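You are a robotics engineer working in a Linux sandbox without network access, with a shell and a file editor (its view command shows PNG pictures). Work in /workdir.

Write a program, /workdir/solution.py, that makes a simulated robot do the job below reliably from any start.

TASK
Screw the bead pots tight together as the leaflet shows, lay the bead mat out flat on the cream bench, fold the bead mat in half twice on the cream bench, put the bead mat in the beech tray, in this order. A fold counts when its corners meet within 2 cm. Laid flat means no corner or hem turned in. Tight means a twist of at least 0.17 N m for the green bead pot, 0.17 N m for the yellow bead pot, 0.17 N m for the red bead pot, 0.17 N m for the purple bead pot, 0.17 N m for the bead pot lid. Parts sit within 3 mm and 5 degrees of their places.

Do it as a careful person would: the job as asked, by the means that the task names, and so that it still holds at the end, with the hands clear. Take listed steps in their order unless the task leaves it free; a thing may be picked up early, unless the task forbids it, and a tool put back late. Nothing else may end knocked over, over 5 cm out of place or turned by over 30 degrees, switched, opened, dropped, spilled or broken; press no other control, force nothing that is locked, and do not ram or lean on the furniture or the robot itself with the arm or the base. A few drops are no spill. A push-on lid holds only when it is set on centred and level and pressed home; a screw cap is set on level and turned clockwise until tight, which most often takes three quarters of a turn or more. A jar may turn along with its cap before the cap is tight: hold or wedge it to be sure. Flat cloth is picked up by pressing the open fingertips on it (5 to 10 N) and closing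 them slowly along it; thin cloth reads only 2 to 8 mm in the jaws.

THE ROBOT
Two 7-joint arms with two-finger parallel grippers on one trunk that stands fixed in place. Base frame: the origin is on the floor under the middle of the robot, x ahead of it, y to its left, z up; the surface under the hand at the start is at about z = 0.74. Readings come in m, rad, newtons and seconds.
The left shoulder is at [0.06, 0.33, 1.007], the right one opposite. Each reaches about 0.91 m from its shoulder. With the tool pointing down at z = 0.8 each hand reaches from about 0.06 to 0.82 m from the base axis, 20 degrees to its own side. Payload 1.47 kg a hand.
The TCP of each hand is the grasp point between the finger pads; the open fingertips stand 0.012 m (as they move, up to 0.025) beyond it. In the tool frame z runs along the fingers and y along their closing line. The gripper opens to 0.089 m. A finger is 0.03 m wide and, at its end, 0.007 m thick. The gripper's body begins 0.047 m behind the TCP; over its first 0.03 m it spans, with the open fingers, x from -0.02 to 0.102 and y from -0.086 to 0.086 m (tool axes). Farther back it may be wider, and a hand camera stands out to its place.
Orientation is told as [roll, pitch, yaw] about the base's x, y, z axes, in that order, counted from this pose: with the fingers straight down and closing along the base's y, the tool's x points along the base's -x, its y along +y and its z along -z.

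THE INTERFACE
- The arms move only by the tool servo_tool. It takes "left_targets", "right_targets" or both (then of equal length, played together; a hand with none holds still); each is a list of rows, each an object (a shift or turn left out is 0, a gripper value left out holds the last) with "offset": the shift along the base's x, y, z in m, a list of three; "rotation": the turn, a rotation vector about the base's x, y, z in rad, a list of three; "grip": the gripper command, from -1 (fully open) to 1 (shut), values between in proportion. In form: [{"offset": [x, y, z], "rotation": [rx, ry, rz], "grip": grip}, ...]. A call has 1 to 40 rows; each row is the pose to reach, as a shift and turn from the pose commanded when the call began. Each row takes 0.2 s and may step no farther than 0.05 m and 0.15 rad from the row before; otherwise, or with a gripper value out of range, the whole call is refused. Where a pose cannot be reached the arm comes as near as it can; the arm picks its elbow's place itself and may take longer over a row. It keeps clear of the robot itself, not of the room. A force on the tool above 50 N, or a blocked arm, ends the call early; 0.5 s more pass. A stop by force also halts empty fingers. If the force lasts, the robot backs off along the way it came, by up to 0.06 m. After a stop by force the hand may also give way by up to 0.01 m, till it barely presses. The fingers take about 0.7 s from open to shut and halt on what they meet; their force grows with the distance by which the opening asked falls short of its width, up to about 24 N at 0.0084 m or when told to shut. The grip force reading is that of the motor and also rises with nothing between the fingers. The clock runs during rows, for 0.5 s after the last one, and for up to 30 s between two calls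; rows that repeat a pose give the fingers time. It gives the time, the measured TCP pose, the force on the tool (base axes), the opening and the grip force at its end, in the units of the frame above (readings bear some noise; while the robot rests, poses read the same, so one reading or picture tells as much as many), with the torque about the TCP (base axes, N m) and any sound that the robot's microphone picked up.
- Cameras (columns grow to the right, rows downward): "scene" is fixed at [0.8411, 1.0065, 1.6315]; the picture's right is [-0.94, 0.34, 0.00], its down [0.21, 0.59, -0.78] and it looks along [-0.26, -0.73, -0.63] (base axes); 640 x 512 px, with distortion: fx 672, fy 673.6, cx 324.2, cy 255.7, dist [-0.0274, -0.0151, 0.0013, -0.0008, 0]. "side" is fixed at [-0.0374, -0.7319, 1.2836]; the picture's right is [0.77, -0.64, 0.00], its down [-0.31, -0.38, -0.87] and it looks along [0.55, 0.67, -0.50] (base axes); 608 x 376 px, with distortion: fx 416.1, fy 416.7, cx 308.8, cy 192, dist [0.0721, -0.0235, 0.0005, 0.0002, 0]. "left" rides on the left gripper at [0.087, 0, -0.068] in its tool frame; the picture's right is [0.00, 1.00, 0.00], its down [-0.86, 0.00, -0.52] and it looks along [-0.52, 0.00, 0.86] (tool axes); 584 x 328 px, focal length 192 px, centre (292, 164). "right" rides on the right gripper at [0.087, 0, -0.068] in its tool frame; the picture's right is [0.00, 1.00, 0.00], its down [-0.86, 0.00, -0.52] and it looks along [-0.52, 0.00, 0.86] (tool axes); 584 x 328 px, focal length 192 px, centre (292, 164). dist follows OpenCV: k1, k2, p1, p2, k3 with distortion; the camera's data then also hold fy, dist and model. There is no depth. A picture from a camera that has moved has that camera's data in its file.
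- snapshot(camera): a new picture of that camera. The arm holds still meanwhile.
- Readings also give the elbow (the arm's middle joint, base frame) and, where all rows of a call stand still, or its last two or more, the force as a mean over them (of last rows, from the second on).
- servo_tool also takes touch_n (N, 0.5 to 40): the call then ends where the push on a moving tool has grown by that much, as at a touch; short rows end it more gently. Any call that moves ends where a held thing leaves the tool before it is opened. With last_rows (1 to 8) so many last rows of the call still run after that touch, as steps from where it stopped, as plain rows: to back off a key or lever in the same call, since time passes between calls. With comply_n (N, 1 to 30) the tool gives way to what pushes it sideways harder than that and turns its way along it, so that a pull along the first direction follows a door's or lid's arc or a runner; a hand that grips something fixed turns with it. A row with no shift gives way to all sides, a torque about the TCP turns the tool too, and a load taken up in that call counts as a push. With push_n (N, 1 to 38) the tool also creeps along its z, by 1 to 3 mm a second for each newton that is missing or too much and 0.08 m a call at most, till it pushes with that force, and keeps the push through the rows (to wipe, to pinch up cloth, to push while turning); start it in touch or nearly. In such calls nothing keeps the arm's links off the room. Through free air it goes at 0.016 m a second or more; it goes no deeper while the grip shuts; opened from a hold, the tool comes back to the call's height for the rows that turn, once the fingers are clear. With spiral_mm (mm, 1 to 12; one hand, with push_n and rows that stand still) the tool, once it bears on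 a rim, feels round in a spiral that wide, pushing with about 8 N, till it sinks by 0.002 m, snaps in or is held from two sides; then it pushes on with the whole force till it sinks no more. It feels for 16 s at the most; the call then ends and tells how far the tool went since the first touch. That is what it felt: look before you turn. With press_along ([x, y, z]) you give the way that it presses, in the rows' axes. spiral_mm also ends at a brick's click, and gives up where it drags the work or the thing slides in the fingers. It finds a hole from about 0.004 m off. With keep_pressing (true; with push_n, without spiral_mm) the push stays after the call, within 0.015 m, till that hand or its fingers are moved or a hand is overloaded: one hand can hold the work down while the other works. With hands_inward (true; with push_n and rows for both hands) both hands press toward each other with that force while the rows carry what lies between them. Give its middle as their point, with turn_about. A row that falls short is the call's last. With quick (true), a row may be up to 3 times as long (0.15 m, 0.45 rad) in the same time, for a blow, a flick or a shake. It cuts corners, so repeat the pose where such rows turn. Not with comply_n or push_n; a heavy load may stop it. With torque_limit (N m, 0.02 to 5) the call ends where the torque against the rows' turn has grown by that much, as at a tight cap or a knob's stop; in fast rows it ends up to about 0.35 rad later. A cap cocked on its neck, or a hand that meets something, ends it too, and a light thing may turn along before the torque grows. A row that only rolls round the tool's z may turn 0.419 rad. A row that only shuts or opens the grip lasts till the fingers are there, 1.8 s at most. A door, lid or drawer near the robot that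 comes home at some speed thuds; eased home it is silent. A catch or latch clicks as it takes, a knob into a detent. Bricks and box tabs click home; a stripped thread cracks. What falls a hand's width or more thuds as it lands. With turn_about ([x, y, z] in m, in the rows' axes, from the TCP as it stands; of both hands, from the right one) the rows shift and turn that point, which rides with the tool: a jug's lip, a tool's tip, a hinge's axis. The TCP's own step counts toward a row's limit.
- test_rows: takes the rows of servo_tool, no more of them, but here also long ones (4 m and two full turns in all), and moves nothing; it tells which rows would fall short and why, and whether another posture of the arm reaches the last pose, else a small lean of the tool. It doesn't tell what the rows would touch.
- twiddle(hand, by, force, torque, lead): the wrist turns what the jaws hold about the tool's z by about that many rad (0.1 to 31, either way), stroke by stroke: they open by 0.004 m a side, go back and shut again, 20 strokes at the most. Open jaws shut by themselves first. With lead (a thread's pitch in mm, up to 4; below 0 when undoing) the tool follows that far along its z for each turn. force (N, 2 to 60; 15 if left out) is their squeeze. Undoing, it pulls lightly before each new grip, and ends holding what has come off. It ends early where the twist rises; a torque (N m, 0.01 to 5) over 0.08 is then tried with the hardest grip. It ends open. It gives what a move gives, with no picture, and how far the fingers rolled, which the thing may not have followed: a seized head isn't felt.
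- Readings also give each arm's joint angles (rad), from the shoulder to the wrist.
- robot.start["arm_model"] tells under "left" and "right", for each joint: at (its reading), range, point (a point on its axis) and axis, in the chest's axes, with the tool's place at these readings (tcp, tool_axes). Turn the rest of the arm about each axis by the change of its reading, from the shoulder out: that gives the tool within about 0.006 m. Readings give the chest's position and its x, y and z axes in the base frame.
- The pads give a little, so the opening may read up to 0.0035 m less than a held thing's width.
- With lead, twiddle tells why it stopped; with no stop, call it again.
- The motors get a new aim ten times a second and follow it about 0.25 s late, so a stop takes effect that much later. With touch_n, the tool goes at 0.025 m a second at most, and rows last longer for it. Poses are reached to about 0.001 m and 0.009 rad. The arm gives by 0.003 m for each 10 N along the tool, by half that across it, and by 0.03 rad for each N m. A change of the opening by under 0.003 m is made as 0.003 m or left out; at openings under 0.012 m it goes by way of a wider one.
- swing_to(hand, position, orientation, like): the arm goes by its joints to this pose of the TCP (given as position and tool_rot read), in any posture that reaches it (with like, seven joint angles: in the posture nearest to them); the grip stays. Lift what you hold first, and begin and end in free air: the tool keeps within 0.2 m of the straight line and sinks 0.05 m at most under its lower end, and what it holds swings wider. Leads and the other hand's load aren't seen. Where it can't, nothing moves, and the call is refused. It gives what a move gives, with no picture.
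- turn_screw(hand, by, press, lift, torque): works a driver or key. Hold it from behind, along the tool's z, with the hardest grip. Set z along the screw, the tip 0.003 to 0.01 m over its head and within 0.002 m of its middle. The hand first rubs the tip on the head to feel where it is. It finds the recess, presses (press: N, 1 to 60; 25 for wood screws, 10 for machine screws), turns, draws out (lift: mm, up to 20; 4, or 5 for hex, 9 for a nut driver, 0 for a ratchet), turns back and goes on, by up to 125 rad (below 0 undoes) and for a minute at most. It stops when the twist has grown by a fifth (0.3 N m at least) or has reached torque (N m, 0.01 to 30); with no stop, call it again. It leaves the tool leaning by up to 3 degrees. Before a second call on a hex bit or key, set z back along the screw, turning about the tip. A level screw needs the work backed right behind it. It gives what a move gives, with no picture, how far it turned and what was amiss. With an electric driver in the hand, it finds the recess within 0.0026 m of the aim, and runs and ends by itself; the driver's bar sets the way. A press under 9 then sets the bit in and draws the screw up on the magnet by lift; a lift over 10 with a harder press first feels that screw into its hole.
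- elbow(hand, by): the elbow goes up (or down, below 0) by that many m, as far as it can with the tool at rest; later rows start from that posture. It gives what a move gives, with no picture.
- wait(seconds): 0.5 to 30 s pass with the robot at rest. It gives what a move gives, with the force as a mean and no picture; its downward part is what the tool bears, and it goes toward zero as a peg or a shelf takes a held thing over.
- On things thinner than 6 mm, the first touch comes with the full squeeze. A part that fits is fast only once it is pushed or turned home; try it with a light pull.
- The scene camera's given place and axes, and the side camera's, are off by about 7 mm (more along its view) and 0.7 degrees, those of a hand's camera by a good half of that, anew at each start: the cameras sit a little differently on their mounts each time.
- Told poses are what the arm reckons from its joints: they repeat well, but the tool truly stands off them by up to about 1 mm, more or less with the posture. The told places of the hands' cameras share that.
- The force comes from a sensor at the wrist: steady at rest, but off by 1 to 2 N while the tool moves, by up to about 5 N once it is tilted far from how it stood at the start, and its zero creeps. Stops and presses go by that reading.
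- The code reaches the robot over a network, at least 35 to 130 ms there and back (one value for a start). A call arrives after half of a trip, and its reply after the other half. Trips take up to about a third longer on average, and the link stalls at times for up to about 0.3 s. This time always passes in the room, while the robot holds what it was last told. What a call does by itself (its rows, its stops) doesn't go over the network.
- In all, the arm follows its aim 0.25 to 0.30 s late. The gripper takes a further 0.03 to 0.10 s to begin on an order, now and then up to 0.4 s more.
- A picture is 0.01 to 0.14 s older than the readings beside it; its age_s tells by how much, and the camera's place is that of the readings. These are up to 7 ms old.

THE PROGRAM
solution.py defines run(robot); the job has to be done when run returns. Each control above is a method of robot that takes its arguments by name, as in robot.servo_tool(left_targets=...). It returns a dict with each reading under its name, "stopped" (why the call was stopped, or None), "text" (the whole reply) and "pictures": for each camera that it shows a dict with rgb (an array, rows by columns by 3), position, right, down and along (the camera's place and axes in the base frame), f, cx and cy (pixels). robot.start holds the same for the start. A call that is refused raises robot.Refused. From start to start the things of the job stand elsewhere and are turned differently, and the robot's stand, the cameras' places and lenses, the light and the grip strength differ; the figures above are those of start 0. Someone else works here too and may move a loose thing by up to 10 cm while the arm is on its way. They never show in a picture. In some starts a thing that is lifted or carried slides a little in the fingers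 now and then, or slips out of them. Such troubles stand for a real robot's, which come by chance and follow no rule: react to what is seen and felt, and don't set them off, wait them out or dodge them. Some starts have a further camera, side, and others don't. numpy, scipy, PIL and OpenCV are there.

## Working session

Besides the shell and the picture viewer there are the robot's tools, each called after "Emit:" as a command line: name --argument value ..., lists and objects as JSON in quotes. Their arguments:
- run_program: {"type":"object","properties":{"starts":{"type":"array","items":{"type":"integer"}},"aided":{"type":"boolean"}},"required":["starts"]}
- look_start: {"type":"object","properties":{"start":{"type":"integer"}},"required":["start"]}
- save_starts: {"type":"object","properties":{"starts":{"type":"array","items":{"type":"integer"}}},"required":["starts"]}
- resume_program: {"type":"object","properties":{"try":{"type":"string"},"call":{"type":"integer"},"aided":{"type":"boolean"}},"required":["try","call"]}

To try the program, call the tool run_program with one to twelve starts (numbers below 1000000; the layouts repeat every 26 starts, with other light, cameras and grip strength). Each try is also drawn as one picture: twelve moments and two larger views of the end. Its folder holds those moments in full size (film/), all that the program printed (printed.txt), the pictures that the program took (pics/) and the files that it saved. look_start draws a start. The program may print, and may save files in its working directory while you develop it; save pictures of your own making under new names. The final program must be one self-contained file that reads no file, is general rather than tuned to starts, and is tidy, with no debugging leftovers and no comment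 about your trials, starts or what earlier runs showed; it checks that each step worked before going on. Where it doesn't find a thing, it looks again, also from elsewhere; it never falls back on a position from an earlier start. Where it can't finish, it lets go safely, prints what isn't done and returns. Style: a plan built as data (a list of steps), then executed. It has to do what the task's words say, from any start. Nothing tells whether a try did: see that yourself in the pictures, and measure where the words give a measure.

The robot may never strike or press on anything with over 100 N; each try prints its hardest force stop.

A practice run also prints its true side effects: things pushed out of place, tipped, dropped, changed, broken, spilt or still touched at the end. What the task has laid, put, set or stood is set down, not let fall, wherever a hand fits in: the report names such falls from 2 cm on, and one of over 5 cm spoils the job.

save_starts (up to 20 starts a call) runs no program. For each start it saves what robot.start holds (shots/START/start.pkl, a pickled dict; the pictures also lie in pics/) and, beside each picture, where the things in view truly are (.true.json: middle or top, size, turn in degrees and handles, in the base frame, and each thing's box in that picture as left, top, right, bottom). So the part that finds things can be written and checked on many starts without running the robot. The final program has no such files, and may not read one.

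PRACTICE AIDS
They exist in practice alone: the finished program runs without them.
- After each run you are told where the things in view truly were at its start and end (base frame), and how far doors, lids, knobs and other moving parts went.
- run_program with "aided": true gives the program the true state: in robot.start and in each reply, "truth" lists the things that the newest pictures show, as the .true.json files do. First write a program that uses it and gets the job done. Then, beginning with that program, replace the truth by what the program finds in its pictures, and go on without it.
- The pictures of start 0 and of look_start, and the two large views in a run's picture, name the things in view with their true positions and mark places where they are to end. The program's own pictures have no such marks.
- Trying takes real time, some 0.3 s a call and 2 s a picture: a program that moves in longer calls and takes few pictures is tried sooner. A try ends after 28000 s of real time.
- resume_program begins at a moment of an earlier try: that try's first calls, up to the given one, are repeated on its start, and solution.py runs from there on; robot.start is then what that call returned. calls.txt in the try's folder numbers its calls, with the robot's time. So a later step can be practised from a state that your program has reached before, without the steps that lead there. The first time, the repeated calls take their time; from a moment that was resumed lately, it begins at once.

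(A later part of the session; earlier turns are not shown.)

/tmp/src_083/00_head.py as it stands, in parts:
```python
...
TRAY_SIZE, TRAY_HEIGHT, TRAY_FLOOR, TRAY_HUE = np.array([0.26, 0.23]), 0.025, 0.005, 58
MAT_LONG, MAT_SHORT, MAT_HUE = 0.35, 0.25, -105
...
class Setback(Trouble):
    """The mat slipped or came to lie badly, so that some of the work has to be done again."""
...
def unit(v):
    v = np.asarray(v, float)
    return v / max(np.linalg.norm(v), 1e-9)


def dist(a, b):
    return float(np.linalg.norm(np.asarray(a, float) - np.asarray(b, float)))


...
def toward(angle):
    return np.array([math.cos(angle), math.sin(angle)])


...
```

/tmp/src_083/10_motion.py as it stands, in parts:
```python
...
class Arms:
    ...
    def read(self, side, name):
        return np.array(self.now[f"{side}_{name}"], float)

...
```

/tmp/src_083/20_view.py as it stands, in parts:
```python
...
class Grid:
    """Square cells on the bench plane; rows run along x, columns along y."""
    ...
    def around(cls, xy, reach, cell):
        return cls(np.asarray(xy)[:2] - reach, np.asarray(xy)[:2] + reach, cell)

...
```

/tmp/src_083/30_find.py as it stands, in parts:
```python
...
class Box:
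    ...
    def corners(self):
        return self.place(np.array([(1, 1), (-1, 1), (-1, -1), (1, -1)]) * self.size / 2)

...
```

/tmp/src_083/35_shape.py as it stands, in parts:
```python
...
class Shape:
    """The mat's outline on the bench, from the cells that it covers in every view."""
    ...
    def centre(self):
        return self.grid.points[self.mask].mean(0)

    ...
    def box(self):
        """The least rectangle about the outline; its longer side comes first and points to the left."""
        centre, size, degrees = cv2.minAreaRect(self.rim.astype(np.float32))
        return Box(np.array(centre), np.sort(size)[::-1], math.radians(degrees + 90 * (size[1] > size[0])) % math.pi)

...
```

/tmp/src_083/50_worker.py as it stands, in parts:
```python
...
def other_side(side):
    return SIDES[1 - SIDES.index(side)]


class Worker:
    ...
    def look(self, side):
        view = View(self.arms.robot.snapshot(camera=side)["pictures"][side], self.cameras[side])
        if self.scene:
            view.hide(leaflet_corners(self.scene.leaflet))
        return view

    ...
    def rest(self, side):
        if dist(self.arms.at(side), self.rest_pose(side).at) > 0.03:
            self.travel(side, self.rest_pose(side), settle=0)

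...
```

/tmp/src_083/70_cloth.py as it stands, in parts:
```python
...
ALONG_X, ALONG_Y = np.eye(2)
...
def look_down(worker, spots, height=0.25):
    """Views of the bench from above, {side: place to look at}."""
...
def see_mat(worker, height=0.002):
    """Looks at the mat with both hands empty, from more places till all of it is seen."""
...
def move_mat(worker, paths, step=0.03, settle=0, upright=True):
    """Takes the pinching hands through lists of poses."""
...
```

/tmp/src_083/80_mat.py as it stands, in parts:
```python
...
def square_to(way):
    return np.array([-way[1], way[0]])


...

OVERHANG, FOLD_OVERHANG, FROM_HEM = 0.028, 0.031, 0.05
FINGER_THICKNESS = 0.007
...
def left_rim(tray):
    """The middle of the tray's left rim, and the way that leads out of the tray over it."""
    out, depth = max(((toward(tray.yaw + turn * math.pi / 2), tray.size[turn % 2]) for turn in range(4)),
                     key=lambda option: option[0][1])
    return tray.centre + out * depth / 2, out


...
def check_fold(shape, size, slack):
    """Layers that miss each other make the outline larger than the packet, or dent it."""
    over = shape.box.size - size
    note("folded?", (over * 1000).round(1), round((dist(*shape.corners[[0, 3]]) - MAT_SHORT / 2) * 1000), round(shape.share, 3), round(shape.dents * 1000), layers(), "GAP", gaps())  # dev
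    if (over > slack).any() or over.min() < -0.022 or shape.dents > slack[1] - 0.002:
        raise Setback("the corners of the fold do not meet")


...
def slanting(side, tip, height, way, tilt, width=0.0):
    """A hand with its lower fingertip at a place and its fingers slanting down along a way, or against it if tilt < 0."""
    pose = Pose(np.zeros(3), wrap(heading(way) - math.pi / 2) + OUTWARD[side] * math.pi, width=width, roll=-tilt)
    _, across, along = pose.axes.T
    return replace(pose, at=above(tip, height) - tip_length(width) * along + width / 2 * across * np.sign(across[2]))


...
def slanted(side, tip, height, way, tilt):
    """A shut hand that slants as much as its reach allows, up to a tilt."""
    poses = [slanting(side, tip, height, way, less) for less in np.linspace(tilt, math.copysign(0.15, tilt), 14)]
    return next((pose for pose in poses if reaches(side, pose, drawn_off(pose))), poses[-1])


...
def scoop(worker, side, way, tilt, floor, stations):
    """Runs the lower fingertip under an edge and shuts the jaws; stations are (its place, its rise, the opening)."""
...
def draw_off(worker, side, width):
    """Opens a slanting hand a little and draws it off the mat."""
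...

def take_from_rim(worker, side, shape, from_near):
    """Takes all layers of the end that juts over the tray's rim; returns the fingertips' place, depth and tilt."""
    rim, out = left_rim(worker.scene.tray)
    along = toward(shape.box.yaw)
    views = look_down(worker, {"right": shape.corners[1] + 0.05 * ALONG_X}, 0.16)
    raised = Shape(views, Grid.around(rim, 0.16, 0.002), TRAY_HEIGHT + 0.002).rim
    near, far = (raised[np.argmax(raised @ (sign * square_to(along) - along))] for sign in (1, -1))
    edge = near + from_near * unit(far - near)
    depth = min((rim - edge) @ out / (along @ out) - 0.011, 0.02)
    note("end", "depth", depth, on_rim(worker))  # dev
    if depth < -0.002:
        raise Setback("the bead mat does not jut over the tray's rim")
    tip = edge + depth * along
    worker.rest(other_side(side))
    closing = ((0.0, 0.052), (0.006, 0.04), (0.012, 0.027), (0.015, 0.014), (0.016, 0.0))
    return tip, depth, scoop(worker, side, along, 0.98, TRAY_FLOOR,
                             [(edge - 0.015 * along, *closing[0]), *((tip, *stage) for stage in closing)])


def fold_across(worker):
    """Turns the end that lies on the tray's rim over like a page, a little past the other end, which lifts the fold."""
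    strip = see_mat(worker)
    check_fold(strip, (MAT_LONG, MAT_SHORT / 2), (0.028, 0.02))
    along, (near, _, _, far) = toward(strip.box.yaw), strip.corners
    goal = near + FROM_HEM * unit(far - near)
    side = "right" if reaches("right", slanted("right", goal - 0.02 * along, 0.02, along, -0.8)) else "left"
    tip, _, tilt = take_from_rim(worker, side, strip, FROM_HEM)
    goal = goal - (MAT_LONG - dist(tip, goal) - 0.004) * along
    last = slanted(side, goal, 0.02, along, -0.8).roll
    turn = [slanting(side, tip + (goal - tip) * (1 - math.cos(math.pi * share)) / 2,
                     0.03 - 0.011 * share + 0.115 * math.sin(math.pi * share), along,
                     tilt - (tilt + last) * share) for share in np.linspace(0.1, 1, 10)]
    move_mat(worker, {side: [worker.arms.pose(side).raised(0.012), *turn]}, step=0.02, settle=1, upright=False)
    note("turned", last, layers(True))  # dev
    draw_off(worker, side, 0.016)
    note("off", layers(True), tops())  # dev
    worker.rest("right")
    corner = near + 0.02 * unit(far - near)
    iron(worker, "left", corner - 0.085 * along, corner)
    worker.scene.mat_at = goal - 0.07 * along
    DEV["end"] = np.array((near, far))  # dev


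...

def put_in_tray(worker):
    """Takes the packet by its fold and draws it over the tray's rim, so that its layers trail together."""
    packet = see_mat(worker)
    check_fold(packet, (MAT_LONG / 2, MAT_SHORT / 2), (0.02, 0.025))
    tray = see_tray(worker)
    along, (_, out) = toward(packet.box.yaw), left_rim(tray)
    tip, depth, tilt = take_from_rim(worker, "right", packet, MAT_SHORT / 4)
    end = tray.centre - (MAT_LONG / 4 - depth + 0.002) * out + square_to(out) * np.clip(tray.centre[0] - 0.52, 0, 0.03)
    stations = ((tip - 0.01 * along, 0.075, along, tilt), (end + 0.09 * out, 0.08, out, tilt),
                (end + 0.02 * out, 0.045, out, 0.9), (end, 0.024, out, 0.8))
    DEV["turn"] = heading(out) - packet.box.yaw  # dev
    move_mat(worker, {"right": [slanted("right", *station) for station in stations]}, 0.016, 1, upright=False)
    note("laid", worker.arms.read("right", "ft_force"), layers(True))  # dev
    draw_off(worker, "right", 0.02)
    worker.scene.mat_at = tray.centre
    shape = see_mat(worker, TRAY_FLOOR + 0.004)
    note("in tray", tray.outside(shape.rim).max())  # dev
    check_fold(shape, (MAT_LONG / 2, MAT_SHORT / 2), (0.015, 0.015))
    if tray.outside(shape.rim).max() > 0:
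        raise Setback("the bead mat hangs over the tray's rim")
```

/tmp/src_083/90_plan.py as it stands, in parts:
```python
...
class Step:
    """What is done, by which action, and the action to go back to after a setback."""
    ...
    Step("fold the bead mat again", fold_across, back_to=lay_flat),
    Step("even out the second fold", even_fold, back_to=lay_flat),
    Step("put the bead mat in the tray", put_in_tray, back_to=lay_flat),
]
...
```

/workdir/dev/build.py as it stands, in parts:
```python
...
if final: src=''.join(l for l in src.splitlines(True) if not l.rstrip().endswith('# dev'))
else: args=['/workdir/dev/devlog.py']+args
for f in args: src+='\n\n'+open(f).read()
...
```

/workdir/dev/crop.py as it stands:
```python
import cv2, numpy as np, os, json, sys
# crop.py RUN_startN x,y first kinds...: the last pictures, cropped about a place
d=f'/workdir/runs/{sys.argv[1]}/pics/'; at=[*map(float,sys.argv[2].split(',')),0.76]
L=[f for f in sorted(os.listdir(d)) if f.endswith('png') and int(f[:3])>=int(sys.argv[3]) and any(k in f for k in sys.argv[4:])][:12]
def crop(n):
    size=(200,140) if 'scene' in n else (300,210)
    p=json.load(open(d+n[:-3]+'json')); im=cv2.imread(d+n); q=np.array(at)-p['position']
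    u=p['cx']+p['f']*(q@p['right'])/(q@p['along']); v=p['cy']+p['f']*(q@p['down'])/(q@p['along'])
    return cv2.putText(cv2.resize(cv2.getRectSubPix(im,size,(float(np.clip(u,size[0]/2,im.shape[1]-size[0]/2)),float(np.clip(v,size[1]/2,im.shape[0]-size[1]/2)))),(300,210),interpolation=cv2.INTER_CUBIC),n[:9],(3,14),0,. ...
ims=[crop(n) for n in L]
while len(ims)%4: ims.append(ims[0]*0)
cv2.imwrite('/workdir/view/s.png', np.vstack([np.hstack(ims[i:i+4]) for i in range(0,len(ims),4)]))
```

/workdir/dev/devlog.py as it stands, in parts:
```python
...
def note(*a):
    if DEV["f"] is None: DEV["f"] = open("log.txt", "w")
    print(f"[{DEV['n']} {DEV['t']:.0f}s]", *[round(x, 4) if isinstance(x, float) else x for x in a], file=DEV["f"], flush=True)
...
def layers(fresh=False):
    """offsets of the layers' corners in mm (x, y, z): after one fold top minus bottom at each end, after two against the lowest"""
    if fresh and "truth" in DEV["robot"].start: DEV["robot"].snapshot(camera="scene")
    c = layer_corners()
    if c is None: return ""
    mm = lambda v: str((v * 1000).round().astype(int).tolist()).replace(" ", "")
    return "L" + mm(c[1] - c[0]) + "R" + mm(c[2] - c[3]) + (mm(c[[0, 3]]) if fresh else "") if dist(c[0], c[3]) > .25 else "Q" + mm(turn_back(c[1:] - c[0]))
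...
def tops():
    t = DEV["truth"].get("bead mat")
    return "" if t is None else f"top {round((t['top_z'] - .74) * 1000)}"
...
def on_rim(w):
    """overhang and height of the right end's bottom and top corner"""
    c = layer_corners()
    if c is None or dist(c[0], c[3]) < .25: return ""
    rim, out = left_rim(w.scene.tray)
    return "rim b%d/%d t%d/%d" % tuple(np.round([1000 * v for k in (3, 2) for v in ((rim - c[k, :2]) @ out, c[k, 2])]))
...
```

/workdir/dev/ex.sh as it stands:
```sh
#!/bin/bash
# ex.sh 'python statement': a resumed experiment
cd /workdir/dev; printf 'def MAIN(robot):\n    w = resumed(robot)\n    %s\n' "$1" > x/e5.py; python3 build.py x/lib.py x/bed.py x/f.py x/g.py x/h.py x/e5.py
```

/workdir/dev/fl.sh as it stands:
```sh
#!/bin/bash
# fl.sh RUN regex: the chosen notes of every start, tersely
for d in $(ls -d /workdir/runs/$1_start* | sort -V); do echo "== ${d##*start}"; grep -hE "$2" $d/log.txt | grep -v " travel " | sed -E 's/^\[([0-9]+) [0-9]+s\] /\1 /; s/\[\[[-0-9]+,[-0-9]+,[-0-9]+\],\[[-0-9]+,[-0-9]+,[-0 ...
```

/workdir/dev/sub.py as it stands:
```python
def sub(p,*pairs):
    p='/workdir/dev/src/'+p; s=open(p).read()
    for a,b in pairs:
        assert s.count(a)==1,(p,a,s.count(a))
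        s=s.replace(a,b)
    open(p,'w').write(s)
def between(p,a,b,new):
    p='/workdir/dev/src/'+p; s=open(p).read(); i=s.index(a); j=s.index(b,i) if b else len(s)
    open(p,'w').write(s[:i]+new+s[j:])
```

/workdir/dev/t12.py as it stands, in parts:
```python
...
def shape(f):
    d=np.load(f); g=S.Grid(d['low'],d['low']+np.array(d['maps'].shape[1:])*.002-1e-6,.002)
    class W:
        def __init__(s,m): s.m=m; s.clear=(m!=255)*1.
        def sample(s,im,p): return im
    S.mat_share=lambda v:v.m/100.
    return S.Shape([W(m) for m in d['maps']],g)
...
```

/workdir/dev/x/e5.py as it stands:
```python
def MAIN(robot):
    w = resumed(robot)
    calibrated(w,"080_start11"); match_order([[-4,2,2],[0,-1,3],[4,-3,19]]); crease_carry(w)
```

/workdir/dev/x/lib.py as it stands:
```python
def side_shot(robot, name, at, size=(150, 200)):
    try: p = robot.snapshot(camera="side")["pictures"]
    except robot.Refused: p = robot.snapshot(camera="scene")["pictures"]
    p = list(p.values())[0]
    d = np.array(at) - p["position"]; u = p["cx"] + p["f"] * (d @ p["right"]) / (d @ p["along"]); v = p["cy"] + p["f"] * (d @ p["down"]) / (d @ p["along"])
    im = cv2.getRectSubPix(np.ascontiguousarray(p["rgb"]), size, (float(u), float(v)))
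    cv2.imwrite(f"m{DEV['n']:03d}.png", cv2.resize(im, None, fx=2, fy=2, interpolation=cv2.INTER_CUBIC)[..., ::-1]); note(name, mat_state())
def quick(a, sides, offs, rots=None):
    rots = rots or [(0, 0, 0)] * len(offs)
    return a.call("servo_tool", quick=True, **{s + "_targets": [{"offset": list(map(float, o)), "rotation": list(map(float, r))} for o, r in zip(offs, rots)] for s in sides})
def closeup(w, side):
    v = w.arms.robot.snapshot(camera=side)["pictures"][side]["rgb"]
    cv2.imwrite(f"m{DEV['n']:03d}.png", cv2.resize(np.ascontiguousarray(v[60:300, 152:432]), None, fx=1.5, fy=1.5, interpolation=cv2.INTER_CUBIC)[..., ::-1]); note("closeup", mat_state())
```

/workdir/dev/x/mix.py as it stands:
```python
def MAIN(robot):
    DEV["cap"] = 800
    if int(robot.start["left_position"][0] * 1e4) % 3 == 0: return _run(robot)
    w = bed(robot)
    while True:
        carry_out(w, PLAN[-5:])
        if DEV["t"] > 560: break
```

View /workdir/view/s.png

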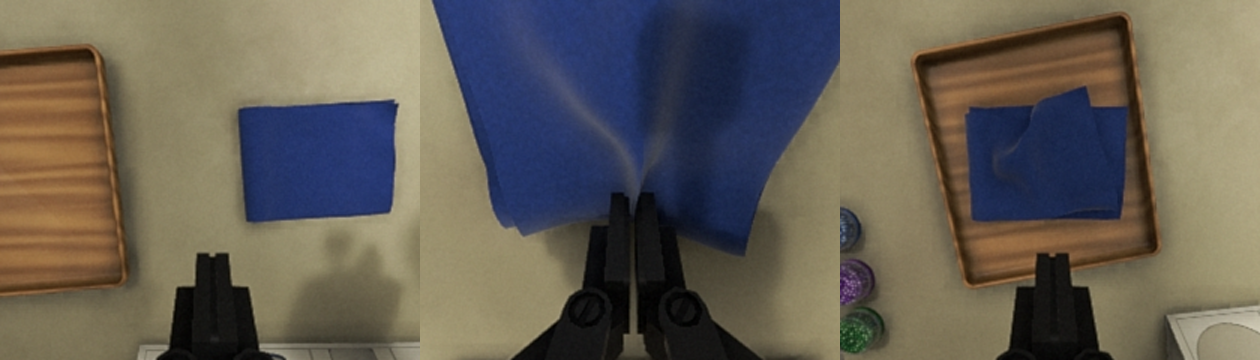

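```bash
cd /workdir/dev; grep -n "def persist" -A22 src/10_motion.py; cat > /tmp/e.py <<'EOF'
from sub import *
between('80_mat.py', 'def take_from_rim(', 'def put_in_tray(', '''def jutting_edge(views, around, along, from_near):
    """A point on the edge of the end that lies on the tray's rim, so far from its near corner."""
    raised = Shape(views, Grid.around(around, 0.1, 0.002), TRAY_HEIGHT + 0.002)
    if not raised.found:
        raise Setback("the bead mat does not lie on the tray's rim")
    near, far = (raised.rim[np.argmax(raised.rim @ (sign * square_to(along) - along))] for sign in (1, -1))
    return near + from_near * unit(far - near)


def overhang_of(tray, xy, along):
    """How far a point lies inside the tray's left rim, along a way."""
    rim, out = left_rim(tray)
    return (rim - xy) @ out / (along @ out)


def take_from_rim(worker, side, shape, from_near):
    """Takes all layers of the end that juts over the tray's rim; returns the fingertips' place, depth and tilt."""
    along = toward(shape.box.yaw)
    views = look_down(worker, {"right": shape.corners[1] + 0.05 * ALONG_X}, 0.16)
    edge = jutting_edge(views, shape.corners[1:3].mean(0), along, from_near)
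    depth = min(overhang_of(worker.scene.tray, edge, along) - 0.011, 0.02)
    note("end", "depth", depth, on_rim(worker))  # dev
    if depth < -0.002:
        raise Setback("the bead mat does not jut over the tray's rim")
    tip = edge + depth * along
    worker.rest(other_side(side))
    closing = ((0.0, 0.052), (0.006, 0.04), (0.012, 0.027), (0.015, 0.014), (0.016, 0.0))
    return tip, depth, scoop(worker, side, along, 0.98, TRAY_FLOOR,
                             [(edge - 0.015 * along, *closing[0]), *((tip, *stage) for stage in closing)])


def page_turn(side, start, goal, way, tilts, shares):
    """Poses on the arc that turns a held end over, from one place of the fingertips to another."""
    return [slanting(side, start + (goal - start) * (1 - math.cos(math.pi * share)) / 2,
                     0.02 + 0.018 * share + 0.11 * math.sin(math.pi * share), way,
                     tilts[0] + (tilts[1] - tilts[0]) * share) for share in shares]


def fold_across(worker):
    """Turns the strip round, so that its other end lies on the tray's rim, and lays the held end on that one."""
    strip = see_mat(worker)
    check_fold(strip, (MAT_LONG, MAT_SHORT / 2), (0.028, 0.02))
    along, side = toward(strip.box.yaw), "right"
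    tip, depth, tilt = take_from_rim(worker, side, strip, FROM_HEM)
    rim = tip + overhang_of(worker.scene.tray, tip, along) * along
    run = MAT_LONG - depth - FOLD_OVERHANG - 0.006
    lifting = [slanting(side, tip + out * along, height, along, share * tilt)
               for out, height, share in ((0.0, 0.045, 1), (0.04, 0.12, 0.4), (0.06, 0.2, 0))]
    move_mat(worker, {side: lifting}, step=0.02, upright=False)
    move_mat(worker, {side: [slanting(side, rim + out * along, height, along, 0.0) for out, height in (
        (0.05, 0.385), (-0.15, 0.385), (-0.15, 0.345), (-0.06, 0.315), (0.08, 0.175))]}, step=0.025)
    note("hung", layers(True), on_rim(worker))  # dev
    laying = [slanted(side, rim + out * along, height, along, lean)
              for out, height, lean in ((0.15, 0.105, -0.3), (run - 0.06, 0.035, -0.7), (run, 0.02, -0.8))]
    move_mat(worker, {side: laying}, step=0.018, settle=1, upright=False)
    note("reversed", layers(True), on_rim(worker))  # dev
    start, goal, tilts = rim + run * along, rim - (FOLD_OVERHANG - depth) * along, (-laying[-1].roll, tilt)
    move_mat(worker, {side: page_turn(side, start, goal, along, tilts, np.linspace(0.1, 0.5, 5))}, 0.02, 1, upright=False)
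    middle = rim - (MAT_SHORT / 4 - FROM_HEM) * square_to(along)
    seen = jutting_edge([worker.look(side)], middle - 0.03 * along, along, FROM_HEM) + depth * along
    note("aim", (seen - goal) * 1000, layers(True), on_rim(worker))  # dev
    move_mat(worker, {side: page_turn(side, start, seen, along, tilts, np.linspace(0.6, 1, 5))}, 0.02, 1, upright=False)
    note("turned", layers(True))  # dev
    draw_off(worker, side, 0.016)
    note("off", layers(True), tops())  # dev
    worker.scene.mat_at = seen + 0.07 * along


''')
sub('80_mat.py', ('"""Takes the packet by its fold and draws it over the tray\'s rim, so that its layers trail together."""', '"""Takes the packet by its open end and draws it over the tray\'s rim."""'),
 ('take_from_rim(worker, "right", packet, MAT_SHORT / 4)', 'take_from_rim(worker, "right", packet, FROM_HEM)'))
sub('90_plan.py', ('    Step("even out the second fold", even_fold, back_to=lay_flat),\n', ''))
EOF
PYTHONPATH=. python3 /tmp/e.py; sed -i 's/PLAN\[-5:\]/PLAN[-4:]/' x/mix.py; grep -n "def on_rim" -A8 devlog.py | cut -c1-220; ./ex.sh 'calibrated(w,"080_start11"); fold_lengthwise(w); fold_across(w); put_in_tray(w)'; python3 ck.py
```

```text
167:    def persist(self, paths, step, settle=0, upright=True):
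168-        """Follows paths; where an arm falls short it goes on with its fingers leaning farther, and at last unturned."""
169-        for margin in (REACH_MARGIN, 0.035, 0.06, 0.08):
170-            leader = next(iter(paths))
171-            stations = [self.at(leader), *(pose.at for pose in paths[leader])]
172-            stopped = self.follow({side: [leaned(side, pose, margin) if upright else pose for pose in poses]
173-                                   for side, poses in paths.items()}, step, settle)
174-            if stopped != "out of reach":
175-                return stopped
176-            if all(dist(self.at(side), poses[-1].at) < 0.012 for side, poses in paths.items()):
177-                return None
178-            leg = np.argmin([dist(a, self.at(leader)) + dist(self.at(leader), b) - dist(a, b)
179-                             for a, b in zip(stations, stations[1:])])
180-            paths = {side: [replace(pose, yaw=self.pose(side).yaw) if margin > REACH_MARGIN else pose
181-                            for pose in poses[leg:]] for side, poses in paths.items()}
182-        return stopped
183-
184-    def go(self, side, *poses, **options):
185-        return self.follow({side: list(poses)}, **options)
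186-
187-    def go_exactly(self, side, pose, step=0.02):
188-        stopped = self.go(side, pose, step=step, settle=1)
189-        if not stopped and dist(self.at(side), pose.at) > 0.0005:
118:def on_rim(w):
119-    """overhang and height of the right end's bottom and top corner"""
120-    c = layer_corners()
121-    if c is None or dist(c[0], c[3]) < .25: return ""
122-    rim, out = left_rim(w.scene.tray)
123-    return "rim b%d/%d t%d/%d" % tuple(np.round([1000 * v for k in (3, 2) for v in ((rim - c[k, :2]) @ out, c[k, 2])]))
124-def true_left():
125-    c = layer_corners()
126-    if c is None: return ""
undefined set()
```

```bash
cd /workdir/dev; sed -i 's/for k in (3, 2) for v in/for k in ((3, 2) if c[3, 1] < c[0, 1] else (0, 1)) for v in/' devlog.py; ./ex.sh 'calibrated(w,"080_start11"); fold_lengthwise(w); fold_across(w); put_in_tray(w)'
```

```text
(no output)
```

Emit:
resume_program --try "080_start11" --call 134 --aided true

```text
start 11: the program ran to its end; ended at 413 s after 85 calls; force stops 0; side effects: none; picture: runs/085_start11/film.png
truly, at the start (base frame, m): blue bead pot middle [0.634, -0.041, 0.756], turned 82.0 degrees; green bead pot middle [0.413, -0.046, 0.756], turned -60.0 degrees; yellow bead pot middle [0.555, 0.132, 0.756], turned -67.0 degrees; red bead pot middle [0.584, 0.042, 0.756], turned 88.0 degrees; purple bead pot middle [0.526, -0.113, 0.756], turned 71.0 degrees; bead pot lid middle [0.619, 0.237, 0.747], turned -8.0 degrees; bead mat middle [0.47, 0.307, 0.758], its own corners [[0.419, 0.42, 0.754], [0.502, 0.33, 0.75], [0.48, 0.265, 0.771], [0.494, 0.382, 0.741]], 26% lying open; cream bench top [0.587, -0.04, 0.74], turned -90.0 degrees; beech tray top [0.48, -0.381, 0.745], turned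 -86.0 degrees; beech tray middle [0.48, -0.381, 0.752], turned -86.0 degrees; bead pot leaflet middle [0.781, -0.04, 0.873], turned -90.0 degrees
truly, at the end (base frame, m): blue bead pot middle [0.533, -0.63, 0.756], turned 10.0 degrees; green bead pot middle [0.658, -0.626, 0.756], turned -45.0 degrees; yellow bead pot middle [0.694, 0.525, 0.756], turned -43.0 degrees; red bead pot middle [0.633, 0.526, 0.756], turned 93.0 degrees; purple bead pot middle [0.597, -0.626, 0.756], turned 70.0 degrees; bead pot lid middle [0.571, 0.527, 0.747], turned -51.0 degrees; bead mat middle [0.488, -0.392, 0.753], its own corners [[0.438, -0.476, 0.747], [0.442, -0.472, 0.772], [0.458, -0.485, 0.77], [0.434, -0.478, 0.762]], 26% lying open; cream bench top [0.587, -0.04, 0.74], turned -90.0 degrees; beech tray top [0.48, -0.38, 0.745], turned -86.0 degrees; beech tray middle [0.48, -0.38, 0.752], turned -86.0 degrees; bead pot leaflet middle [0.781, -0.04, 0.873], turned -90.0 degrees
<run_path>.Setback: the corners of the fold do not meet
```

```bash
cd /workdir/dev; ./fl.sh 085 'lopsided|folded\?|scooped|SETBACK|turned|off |hung|reversed|aim|end depth|laid \[|in tray' 200
```

```text
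== 11
20 lopsided [-1. 3.] [-1,5]
29 folded? [ 5.4 12.1] -3 0.515 7 L[-2,4,1]R[-14,4,12] GAP 19
32 end depth 0.0149 rim b30/13 t25/25
41 scooped right 0.0023 0.0032 [-1.1 0.3 3. ] L[-2,4,1]R[-13,11,0] rim b25/33 t13/33
44 hung L[0,-2,-2]R[-14,9,-12] rim b146/8 t148/6
46 reversed L[2,-8,-6]R[-13,2,-22] rim b28/19 t36/13
49 aim [18.2706 5.7666] Q[[2,-10,-4],[-15,166,123],[-3,162,134]] 
51 turned Q[[2,-8,-5],[7,12,13],[46,0,11]]
54 off Q[[2,-8,-5],[13,0,10],[42,-6,-2]] top 52
60 folded? [-10.8 16.9] 2 0.247 12 Q[[2,-8,-5],[13,0,10],[42,-6,-2]] GAP 42
66 end depth 0.02 
75 scooped right 0.0025 0.0064 [-0.5 0.5 2.4] Q[[5,17,-24],[8,3,10],[24,-7,17]] 
77 laid [-0.7 -0.9 -0.3] Q[[6,2,-22],[7,7,9],[22,-1,17]]
83 in tray -0.0075
83 folded? [10.5 12.4] 0 0.268 16 Q[[4,2,-15],[8,6,10],[24,-8,8]] GAP 32
```

```bash
cd /workdir/dev; rm -f ../view/s.png; ls /workdir/runs/085_start11/pics | grep png | tr '\n' ' ' | cut -c1-900; python3 crop.py 085_start11 0.45,-0.25 205 scene right
```

```text
167_left.png 168_right.png 169_scene.png 172_right.png 177_left.png 178_right.png 186_left.png 187_right.png 188_scene.png 191_scene.png 196_left.png 197_right.png 200_right.png 208_right.png 210_scene.png 213_scene.png 215_scene.png 217_right.png 218_scene.png 220_scene.png 223_scene.png 228_left.png 229_right.png 232_right.png 235_right.png 243_right.png 245_scene.png 247_scene.png 253_right.png 254_left.png 255_right.png 
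```

View /workdir/view/s.png

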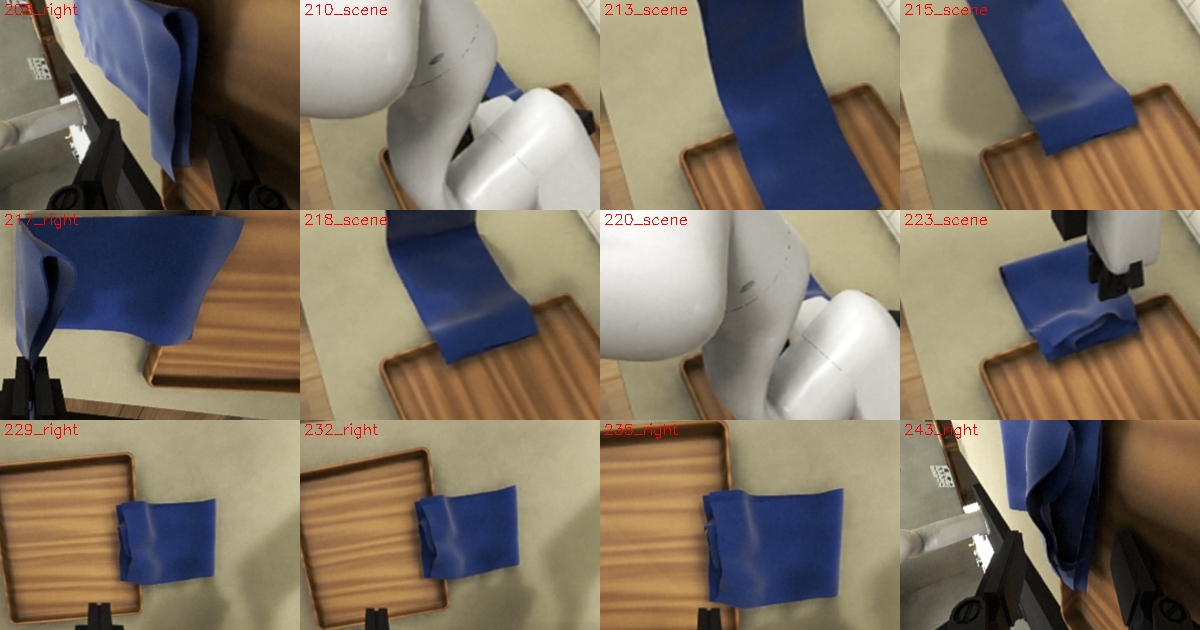

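```bash
cd /workdir/dev; cat > /tmp/e.py <<'EOF'
from sub import *
sub('80_mat.py', ('0.028, 0.031, 0.05', '0.028, 0.031, 0.03'),
 ('''    end = tray.centre - (MAT_LONG / 4 - depth + 0.002) * out + square_to(out) * np.clip(tray.centre[0] - 0.52, 0, 0.03)
''', '''    nearer = MAT_SHORT / 4 - FROM_HEM + np.clip(tray.centre[0] - 0.52, 0, 0.03)
    end = tray.centre - (MAT_LONG / 4 - depth - 0.006) * out + nearer * square_to(out)
'''),
 ('(end + 0.02 * out, 0.045, out, 0.9), (end, 0.024, out, 0.8))', '(end + 0.02 * out, 0.055, out, tilt), (end, 0.034, out, tilt))'))
EOF
PYTHONPATH=. python3 /tmp/e.py; ./ex.sh 'calibrated(w,"080_start11"); fold_lengthwise(w); fold_across(w); put_in_tray(w)'
```

```text
(no output)
```

Emit:
resume_program --try "080_start11" --call 134 --aided true

```text
start 11: the program ran to its end; ended at 418 s after 86 calls; force stops 0; side effects: none; picture: runs/086_start11/film.png
truly, at the start (base frame, m): blue bead pot middle [0.634, -0.041, 0.756], turned 82.0 degrees; green bead pot middle [0.413, -0.046, 0.756], turned -60.0 degrees; yellow bead pot middle [0.555, 0.132, 0.756], turned -67.0 degrees; red bead pot middle [0.584, 0.042, 0.756], turned 88.0 degrees; purple bead pot middle [0.526, -0.113, 0.756], turned 71.0 degrees; bead pot lid middle [0.619, 0.237, 0.747], turned -8.0 degrees; bead mat middle [0.47, 0.307, 0.758], its own corners [[0.419, 0.42, 0.754], [0.502, 0.33, 0.75], [0.48, 0.265, 0.771], [0.494, 0.382, 0.741]], 26% lying open; cream bench top [0.587, -0.04, 0.74], turned -90.0 degrees; beech tray top [0.48, -0.381, 0.745], turned -86.0 degrees; beech tray middle [0.48, -0.381, 0.752], turned -86.0 degrees; bead pot leaflet middle [0.781, -0.04, 0.873], turned -90.0 degrees
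truly, at the end (base frame, m): blue bead pot middle [0.533, -0.63, 0.756], turned 10.0 degrees; green bead pot middle [0.658, -0.626, 0.756], turned -45.0 degrees; yellow bead pot middle [0.694, 0.525, 0.756], turned -43.0 degrees; red bead pot middle [0.633, 0.526, 0.756], turned 93.0 degrees; purple bead pot middle [0.597, -0.626, 0.756], turned 70.0 degrees; bead pot lid middle [0.571, 0.527, 0.747], turned -51.0 degrees; bead mat middle [0.471, -0.375, 0.754], its own corners [[0.365, -0.353, 0.746], [0.425, -0.479, 0.749], [0.431, -0.486, 0.746], [0.429, -0.466, 0.746]], 30% lying open; cream bench top [0.587, -0.04, 0.74], turned -90.0 degrees; beech tray top [0.482, -0.387, 0.745], turned -85.0 degrees; beech tray middle [0.482, -0.387, 0.752], turned -85.0 degrees; bead pot leaflet middle [0.781, -0.04, 0.873], turned -90.0 degrees
<run_path>.Setback: the corners of the fold do not meet
```

```bash
cd /workdir/dev; ./fl.sh 086 'lopsided|folded\?|scooped|SETBACK|turned|off |hung|reversed|aim|end depth|laid \[|in tray' 200; rm -f ../view/s.png; python3 crop.py 086_start11 0.45,-0.28 213 scene right
```

```text
== 11
20 lopsided [0. 1.] [-2,-3]
29 folded? [ 3.9 12.4] -3 0.516 7 L[-3,1,1]R[-8,3,14] GAP 16
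32 end depth 0.0112 rim b26/17 t22/31
41 scooped right 0.0025 0.0028 [-0.8 0.6 3.2] L[-3,1,1]R[-6,7,-3] rim b21/38 t14/35
44 hung L[-1,-1,-2]R[-5,4,-9] rim b140/8 t141/6
46 reversed L[2,-7,-6]R[-4,-3,-12] rim b26/26 t33/20
49 aim [-7.5505 3.5022] Q[[2,-8,-4],[7,166,118],[13,164,127]] 
51 turned Q[[1,-7,-9],[3,2,11],[9,-4,14]]
54 off Q[[1,-5,-6],[-2,-11,3],[6,-12,-11]] top 37
60 folded? [-13. 11.] 1 0.241 12 Q[[1,-5,-6],[-2,-11,3],[6,-12,-11]] GAP 17
66 end depth 0.0185 
76 scooped right 0.0031 0.0036 [-1.2 1.2 6.4] Q[[1,-3,-7],[-5,-8,11],[0,-13,8]] 
78 laid [-0.6 -0.7 -0.4] Q[[-53,112,-28],[-5,-10,9],[1,-14,8]]
84 in tray -0.0027
84 folded? [29.5 51.9] 9 0.299 50 Q[[-54,118,0],[-5,-13,3],[0,-20,0]] GAP 148
```

View /workdir/view/s.png

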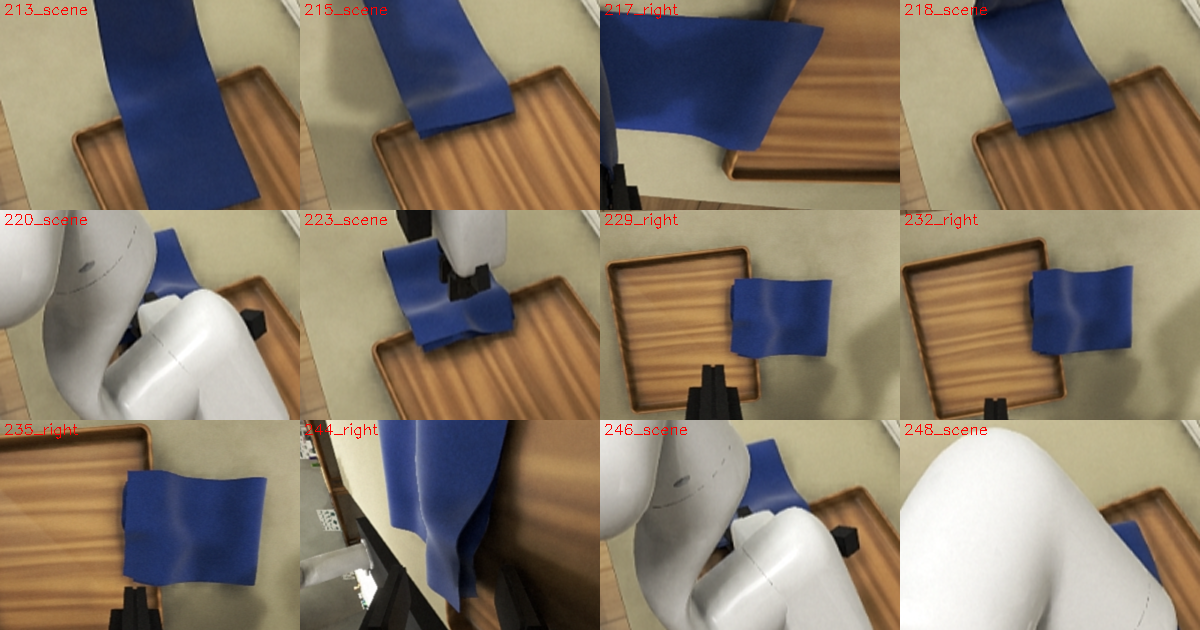

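```bash
cd /workdir/dev; cat > /tmp/e.py <<'EOF'
from sub import *
sub('80_mat.py', ('0.028, 0.031, 0.03', '0.028, 0.026, 0.03'),
 ('def take_from_rim(worker, side, shape, from_near):', 'def take_from_rim(worker, side, shape, deeper=0.0):'),
 ('shape.corners[1:3].mean(0), along, from_near)', 'shape.corners[1:3].mean(0), along)'),
 ('def jutting_edge(views, around, along, from_near):', 'def jutting_edge(views, around, along):'),
 ('"""A point on the edge of the end that lies on the tray\'s rim, so far from its near corner."""', '"""The point, close to its loose corners, at which to hold the end that lies on the tray\'s rim."""'),
 ('near + from_near * unit(far - near)', 'near + FROM_HEM * unit(far - near)'),
 ('''    closing = ((0.0, 0.052), (0.006, 0.04), (0.012, 0.027), (0.015, 0.014), (0.016, 0.0))
    return tip, depth, scoop(worker, side, along, 0.98, TRAY_FLOOR,
                             [(edge - 0.015 * along, *closing[0]), *((tip, *stage) for stage in closing)])
''', '''    stations = [(edge - 0.015 * along, 0.0, 0.052), (tip, 0.0, 0.052), (tip, 0.006, 0.046), (tip, 0.012, 0.04), (tip, 0.019, 0.034)]
    tip = tip + deeper * along
    stations += [(tip, 0.021, 0.028), (tip, 0.021, 0.014), (tip, 0.021, 0.0)]
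    return tip, depth + deeper, scoop(worker, side, along, 0.98, TRAY_FLOOR, stations)
'''),
 ('take_from_rim(worker, side, strip, FROM_HEM)', 'take_from_rim(worker, side, strip, 0.004)'),
 ('take_from_rim(worker, "right", packet, FROM_HEM)', 'take_from_rim(worker, "right", packet, 0.014)'),
 ('along, along, FROM_HEM) + depth * along', 'along, along) + (depth + 0.004) * along'),
 ('((0.0, 0.045, 1),', '((0.0, 0.05, 1),'),
 ('(end, 0.034, out, tilt))', '(end, 0.031, out, tilt))'))
EOF
PYTHONPATH=. python3 /tmp/e.py; python3 - <<'EOF'
s=open('/workdir/dev/devlog.py').read()
s=s.replace('''    if c is None or dist(c[0], c[3]) < .25: return ""
    rim, out = left_rim(w.scene.tray)
''','''    if c is None: return ""
    rim, out = left_rim(w.scene.tray)
    if dist(c[0], c[3]) < .25: return "rim " + " ".join("%d/%d" % (1000 * (rim - c[k, :2]) @ out, 1000 * c[k, 2]) for k in (1, 0, 3, 2))
''')
open('/workdir/dev/devlog.py','w').write(s)
EOF
./ex.sh 'calibrated(w,"080_start11"); fold_lengthwise(w); fold_across(w); put_in_tray(w)'; python3 ck.py
```

```text
undefined set()
```

Emit:
resume_program --try "080_start11" --call 134 --aided true

```text
start 11: the program ran to its end; ended at 422 s after 86 calls; force stops 0; side effects: none; picture: runs/087_start11/film.png
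truly, at the start (base frame, m): blue bead pot middle [0.634, -0.041, 0.756], turned 82.0 degrees; green bead pot middle [0.413, -0.046, 0.756], turned -60.0 degrees; yellow bead pot middle [0.555, 0.132, 0.756], turned -67.0 degrees; red bead pot middle [0.584, 0.042, 0.756], turned 88.0 degrees; purple bead pot middle [0.526, -0.113, 0.756], turned 71.0 degrees; bead pot lid middle [0.619, 0.237, 0.747], turned -8.0 degrees; bead mat middle [0.47, 0.307, 0.758], its own corners [[0.419, 0.42, 0.754], [0.502, 0.33, 0.75], [0.48, 0.265, 0.771], [0.494, 0.382, 0.741]], 26% lying open; cream bench top [0.587, -0.04, 0.74], turned -90.0 degrees; beech tray top [0.48, -0.381, 0.745], turned -86.0 degrees; beech tray middle [0.48, -0.381, 0.752], turned -86.0 degrees; bead pot leaflet middle [0.781, -0.04, 0.873], turned -90.0 degrees
truly, at the end (base frame, m): blue bead pot middle [0.533, -0.63, 0.756], turned 10.0 degrees; green bead pot middle [0.658, -0.626, 0.756], turned -45.0 degrees; yellow bead pot middle [0.694, 0.525, 0.756], turned -43.0 degrees; red bead pot middle [0.633, 0.526, 0.756], turned 93.0 degrees; purple bead pot middle [0.597, -0.626, 0.756], turned 70.0 degrees; bead pot lid middle [0.571, 0.527, 0.747], turned -51.0 degrees; bead mat middle [0.476, -0.359, 0.753], its own corners [[0.421, -0.45, 0.746], [0.423, -0.435, 0.76], [0.436, -0.446, 0.753], [0.415, -0.442, 0.746]], 24% lying open; cream bench top [0.587, -0.04, 0.74], turned -90.0 degrees; beech tray top [0.48, -0.381, 0.745], turned -86.0 degrees; beech tray middle [0.48, -0.381, 0.752], turned -86.0 degrees; bead pot leaflet middle [0.781, -0.04, 0.873], turned -90.0 degrees
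<run_path>.Setback: the corners of the fold do not meet
```

```bash
cd /workdir/dev; ./fl.sh 087 'lopsided|folded\?|scooped|SETBACK|turned|off |hung|reversed|aim|end depth|laid \[|in tray' 200; rm -f ../view/s.png; python3 crop.py 087_start11 0.45,-0.28 226 scene right
```

```text
== 11
20 lopsided [0. 4.] [-2,6]
29 folded? [ 1.8 10.4] -5 0.511 12 L[-2,3,2]R[-11,2,15] GAP 19
32 end depth 0.0118 rim b26/15 t23/30
41 scooped right 0.0022 0.0024 [-0.5 -0.7 -0.2] L[-2,3,2]R[-10,8,-5] rim b15/39 t6/34
44 hung L[7,-8,1]R[-9,2,-12] rim b147/6 t155/7
46 reversed L[6,-12,-10]R[-8,-4,-12] rim b21/22 t34/12
49 aim [0.3621 1.8471] Q[[7,-16,-3],[3,171,117],[12,167,128]] rim 36/20 20/23 -145/151 -150/140
51 turned Q[[5,-15,-4],[9,13,12],[18,5,17]]
54 off Q[[5,-15,-3],[8,8,10],[21,-4,5]] top 60
60 folded? [-5. 11.] 3 0.247 7 Q[[5,-15,-3],[8,8,10],[21,-4,5]] GAP 27
66 end depth 0.02 rim 32/22 17/25 22/30 10/35
76 scooped right 0.003 0.0032 [-0.7 -0.8 -0.2] Q[[7,-16,-3],[8,-2,3],[18,-11,2]] rim 3/33 -13/36 0/38 -10/39
78 laid [-0.5 -0.7 -0.2] Q[[7,-14,1],[8,-1,2],[18,-8,5]]
84 in tray 0.0004
84 folded? [ 3. 11.] 9 0.251 15 Q[[5,-8,0],[8,6,14],[21,-5,7]] GAP 22
```

```bash
cd /workdir/dev; for r in 075 077 078 080; do ./fl.sh $r 'lopsided|folded\?.*L\[' 120 | grep -E "lopsided|folded" | awk '/lopsided/{l=$0} /folded/{if(l!=""){sub(/.*lopsided/,"",l); sub(/.*L\[/,"L[",$0); print l, $0; l=""}}'; done; rm -f ../view/s.png; python3 crop.py 087_start11 0.45,-0.28 197 right scene
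```

```text
 [-1. 3.] [10,1] L[10,-4,16]R[-5,6,2] GAP 19
 [1. 5.] [0,-5] L[-3,6,1]R[-5,7,0] GAP 9
 [4. 2.] [3,-9] L[-1,-1,1]R[-10,4,0] GAP 11
 [-4. 6.] [2,2] L[0,1,5]R[-5,5,1] GAP 7
 [ 3. 12.] [1,5] L[-2,-7,1]R[7,-3,0] GAP 8
 [3. 3.] [1,-1] L[-4,3,1]R[-6,6,0] GAP 8
 [3. 2.] [3,-4] L[-1,-11,16]R[-3,-8,1] GAP 19
 [0. 5.] [-19,-3] L[-15,7,0]R[-8,8,2] GAP 17
 [1. 5.] [-3,1] L[-6,1,0]R[-3,3,0] GAP 6
 [ 0. -2.] [-8,7] L[4,5,4]R[1,8,2] GAP 8
 [6. 2.] [-2,-2] L[-5,-3,13]R[-4,0,1] GAP 14
 [2. 0.] [4,2] L[0,-3,12]R[-1,-2,6] GAP 12
 [-2. 3.] [0,-2] L[-4,-1,1]R[-3,0,1] GAP 4
 [3. 2.] [-6,6] L[-2,5,5]R[-2,7,1] GAP 7
 [1. 3.] [-6,11] L[1,12,-1]R[-14,12,-2] GAP 19
 [2. 7.] [0,1] L[-5,6,2]R[-15,8,12] GAP 21
 [6. 4.] [3,6] L[-1,0,3]R[-8,8,11] GAP 16
 [0. 2.] [-3,3] L[-2,4,2]R[-6,7,14] GAP 17
 [4. 2.] [-1,1] L[-4,5,4]R[-8,3,12] GAP 15
 [-2. 4.] [0,-1] L[-3,-1,1]R[-5,5,5] GAP 9
 [5. 7.] [0,4] L[-2,-1,3]R[-11,9,10] GAP 17
 [0. 1.] [12,-2] L[4,-6,13]R[-5,7,17] GAP 19
 [0. 4.] [5,-1] L[-5,-4,0]R[-4,0,1] GAP 6
 [-3. 10.] [8,3] L[7,-10,16]R[-6,-17,21] GAP 28
 [4. 1.] [-4,-3] L[-6,-3,1]R[-12,5,2] GAP 13
 [ 3. -3.] [5,0] L[3,-4,7]R[-4,0,3] GAP 9
 [-1. 13.] [0,6] L[1,11,6]R[-8,16,0] GAP 18
 [ 3. 12.] [-4,1] L[-6,1,1]R[-9,5,1] GAP 10
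 [2. 2.] [-4,-1] L[-6,5,2]R[-8,2,13] GAP 15
 [0. 2.] [4,-4] L[-3,-7,0]R[-5,4,9] GAP 11
 [4. 0.] [-2,-3] L[-6,1,3]R[-6,-1,2] GAP 7
 [7. 3.] [-3,-22] L[-250,-4,-11]R[-260,0,0] GAP 260
 [19. 12.] [20,14] L[8,13,2]R[1,10,12] GAP 16
 [-1. 2.] [3,0] L[0,-4,16]R[-4,1,5] GAP 16
 [7. 2.] [0,5] L[6,6,0]R[-8,6,9] GAP 13
 [1. 2.] [0,-2] L[2,6,-1]R[-6,9,12] GAP 16
 [-1. 6.] [2,1] L[-1,-3,10]R[-4,1,7] GAP 10
 [4. 4.] [5,4] L[-3,-3,13]R[-9,3,1] GAP 14
 [11. 2.] [12,5] L[21,11,-1]R[2,16,17] GAP 24
```

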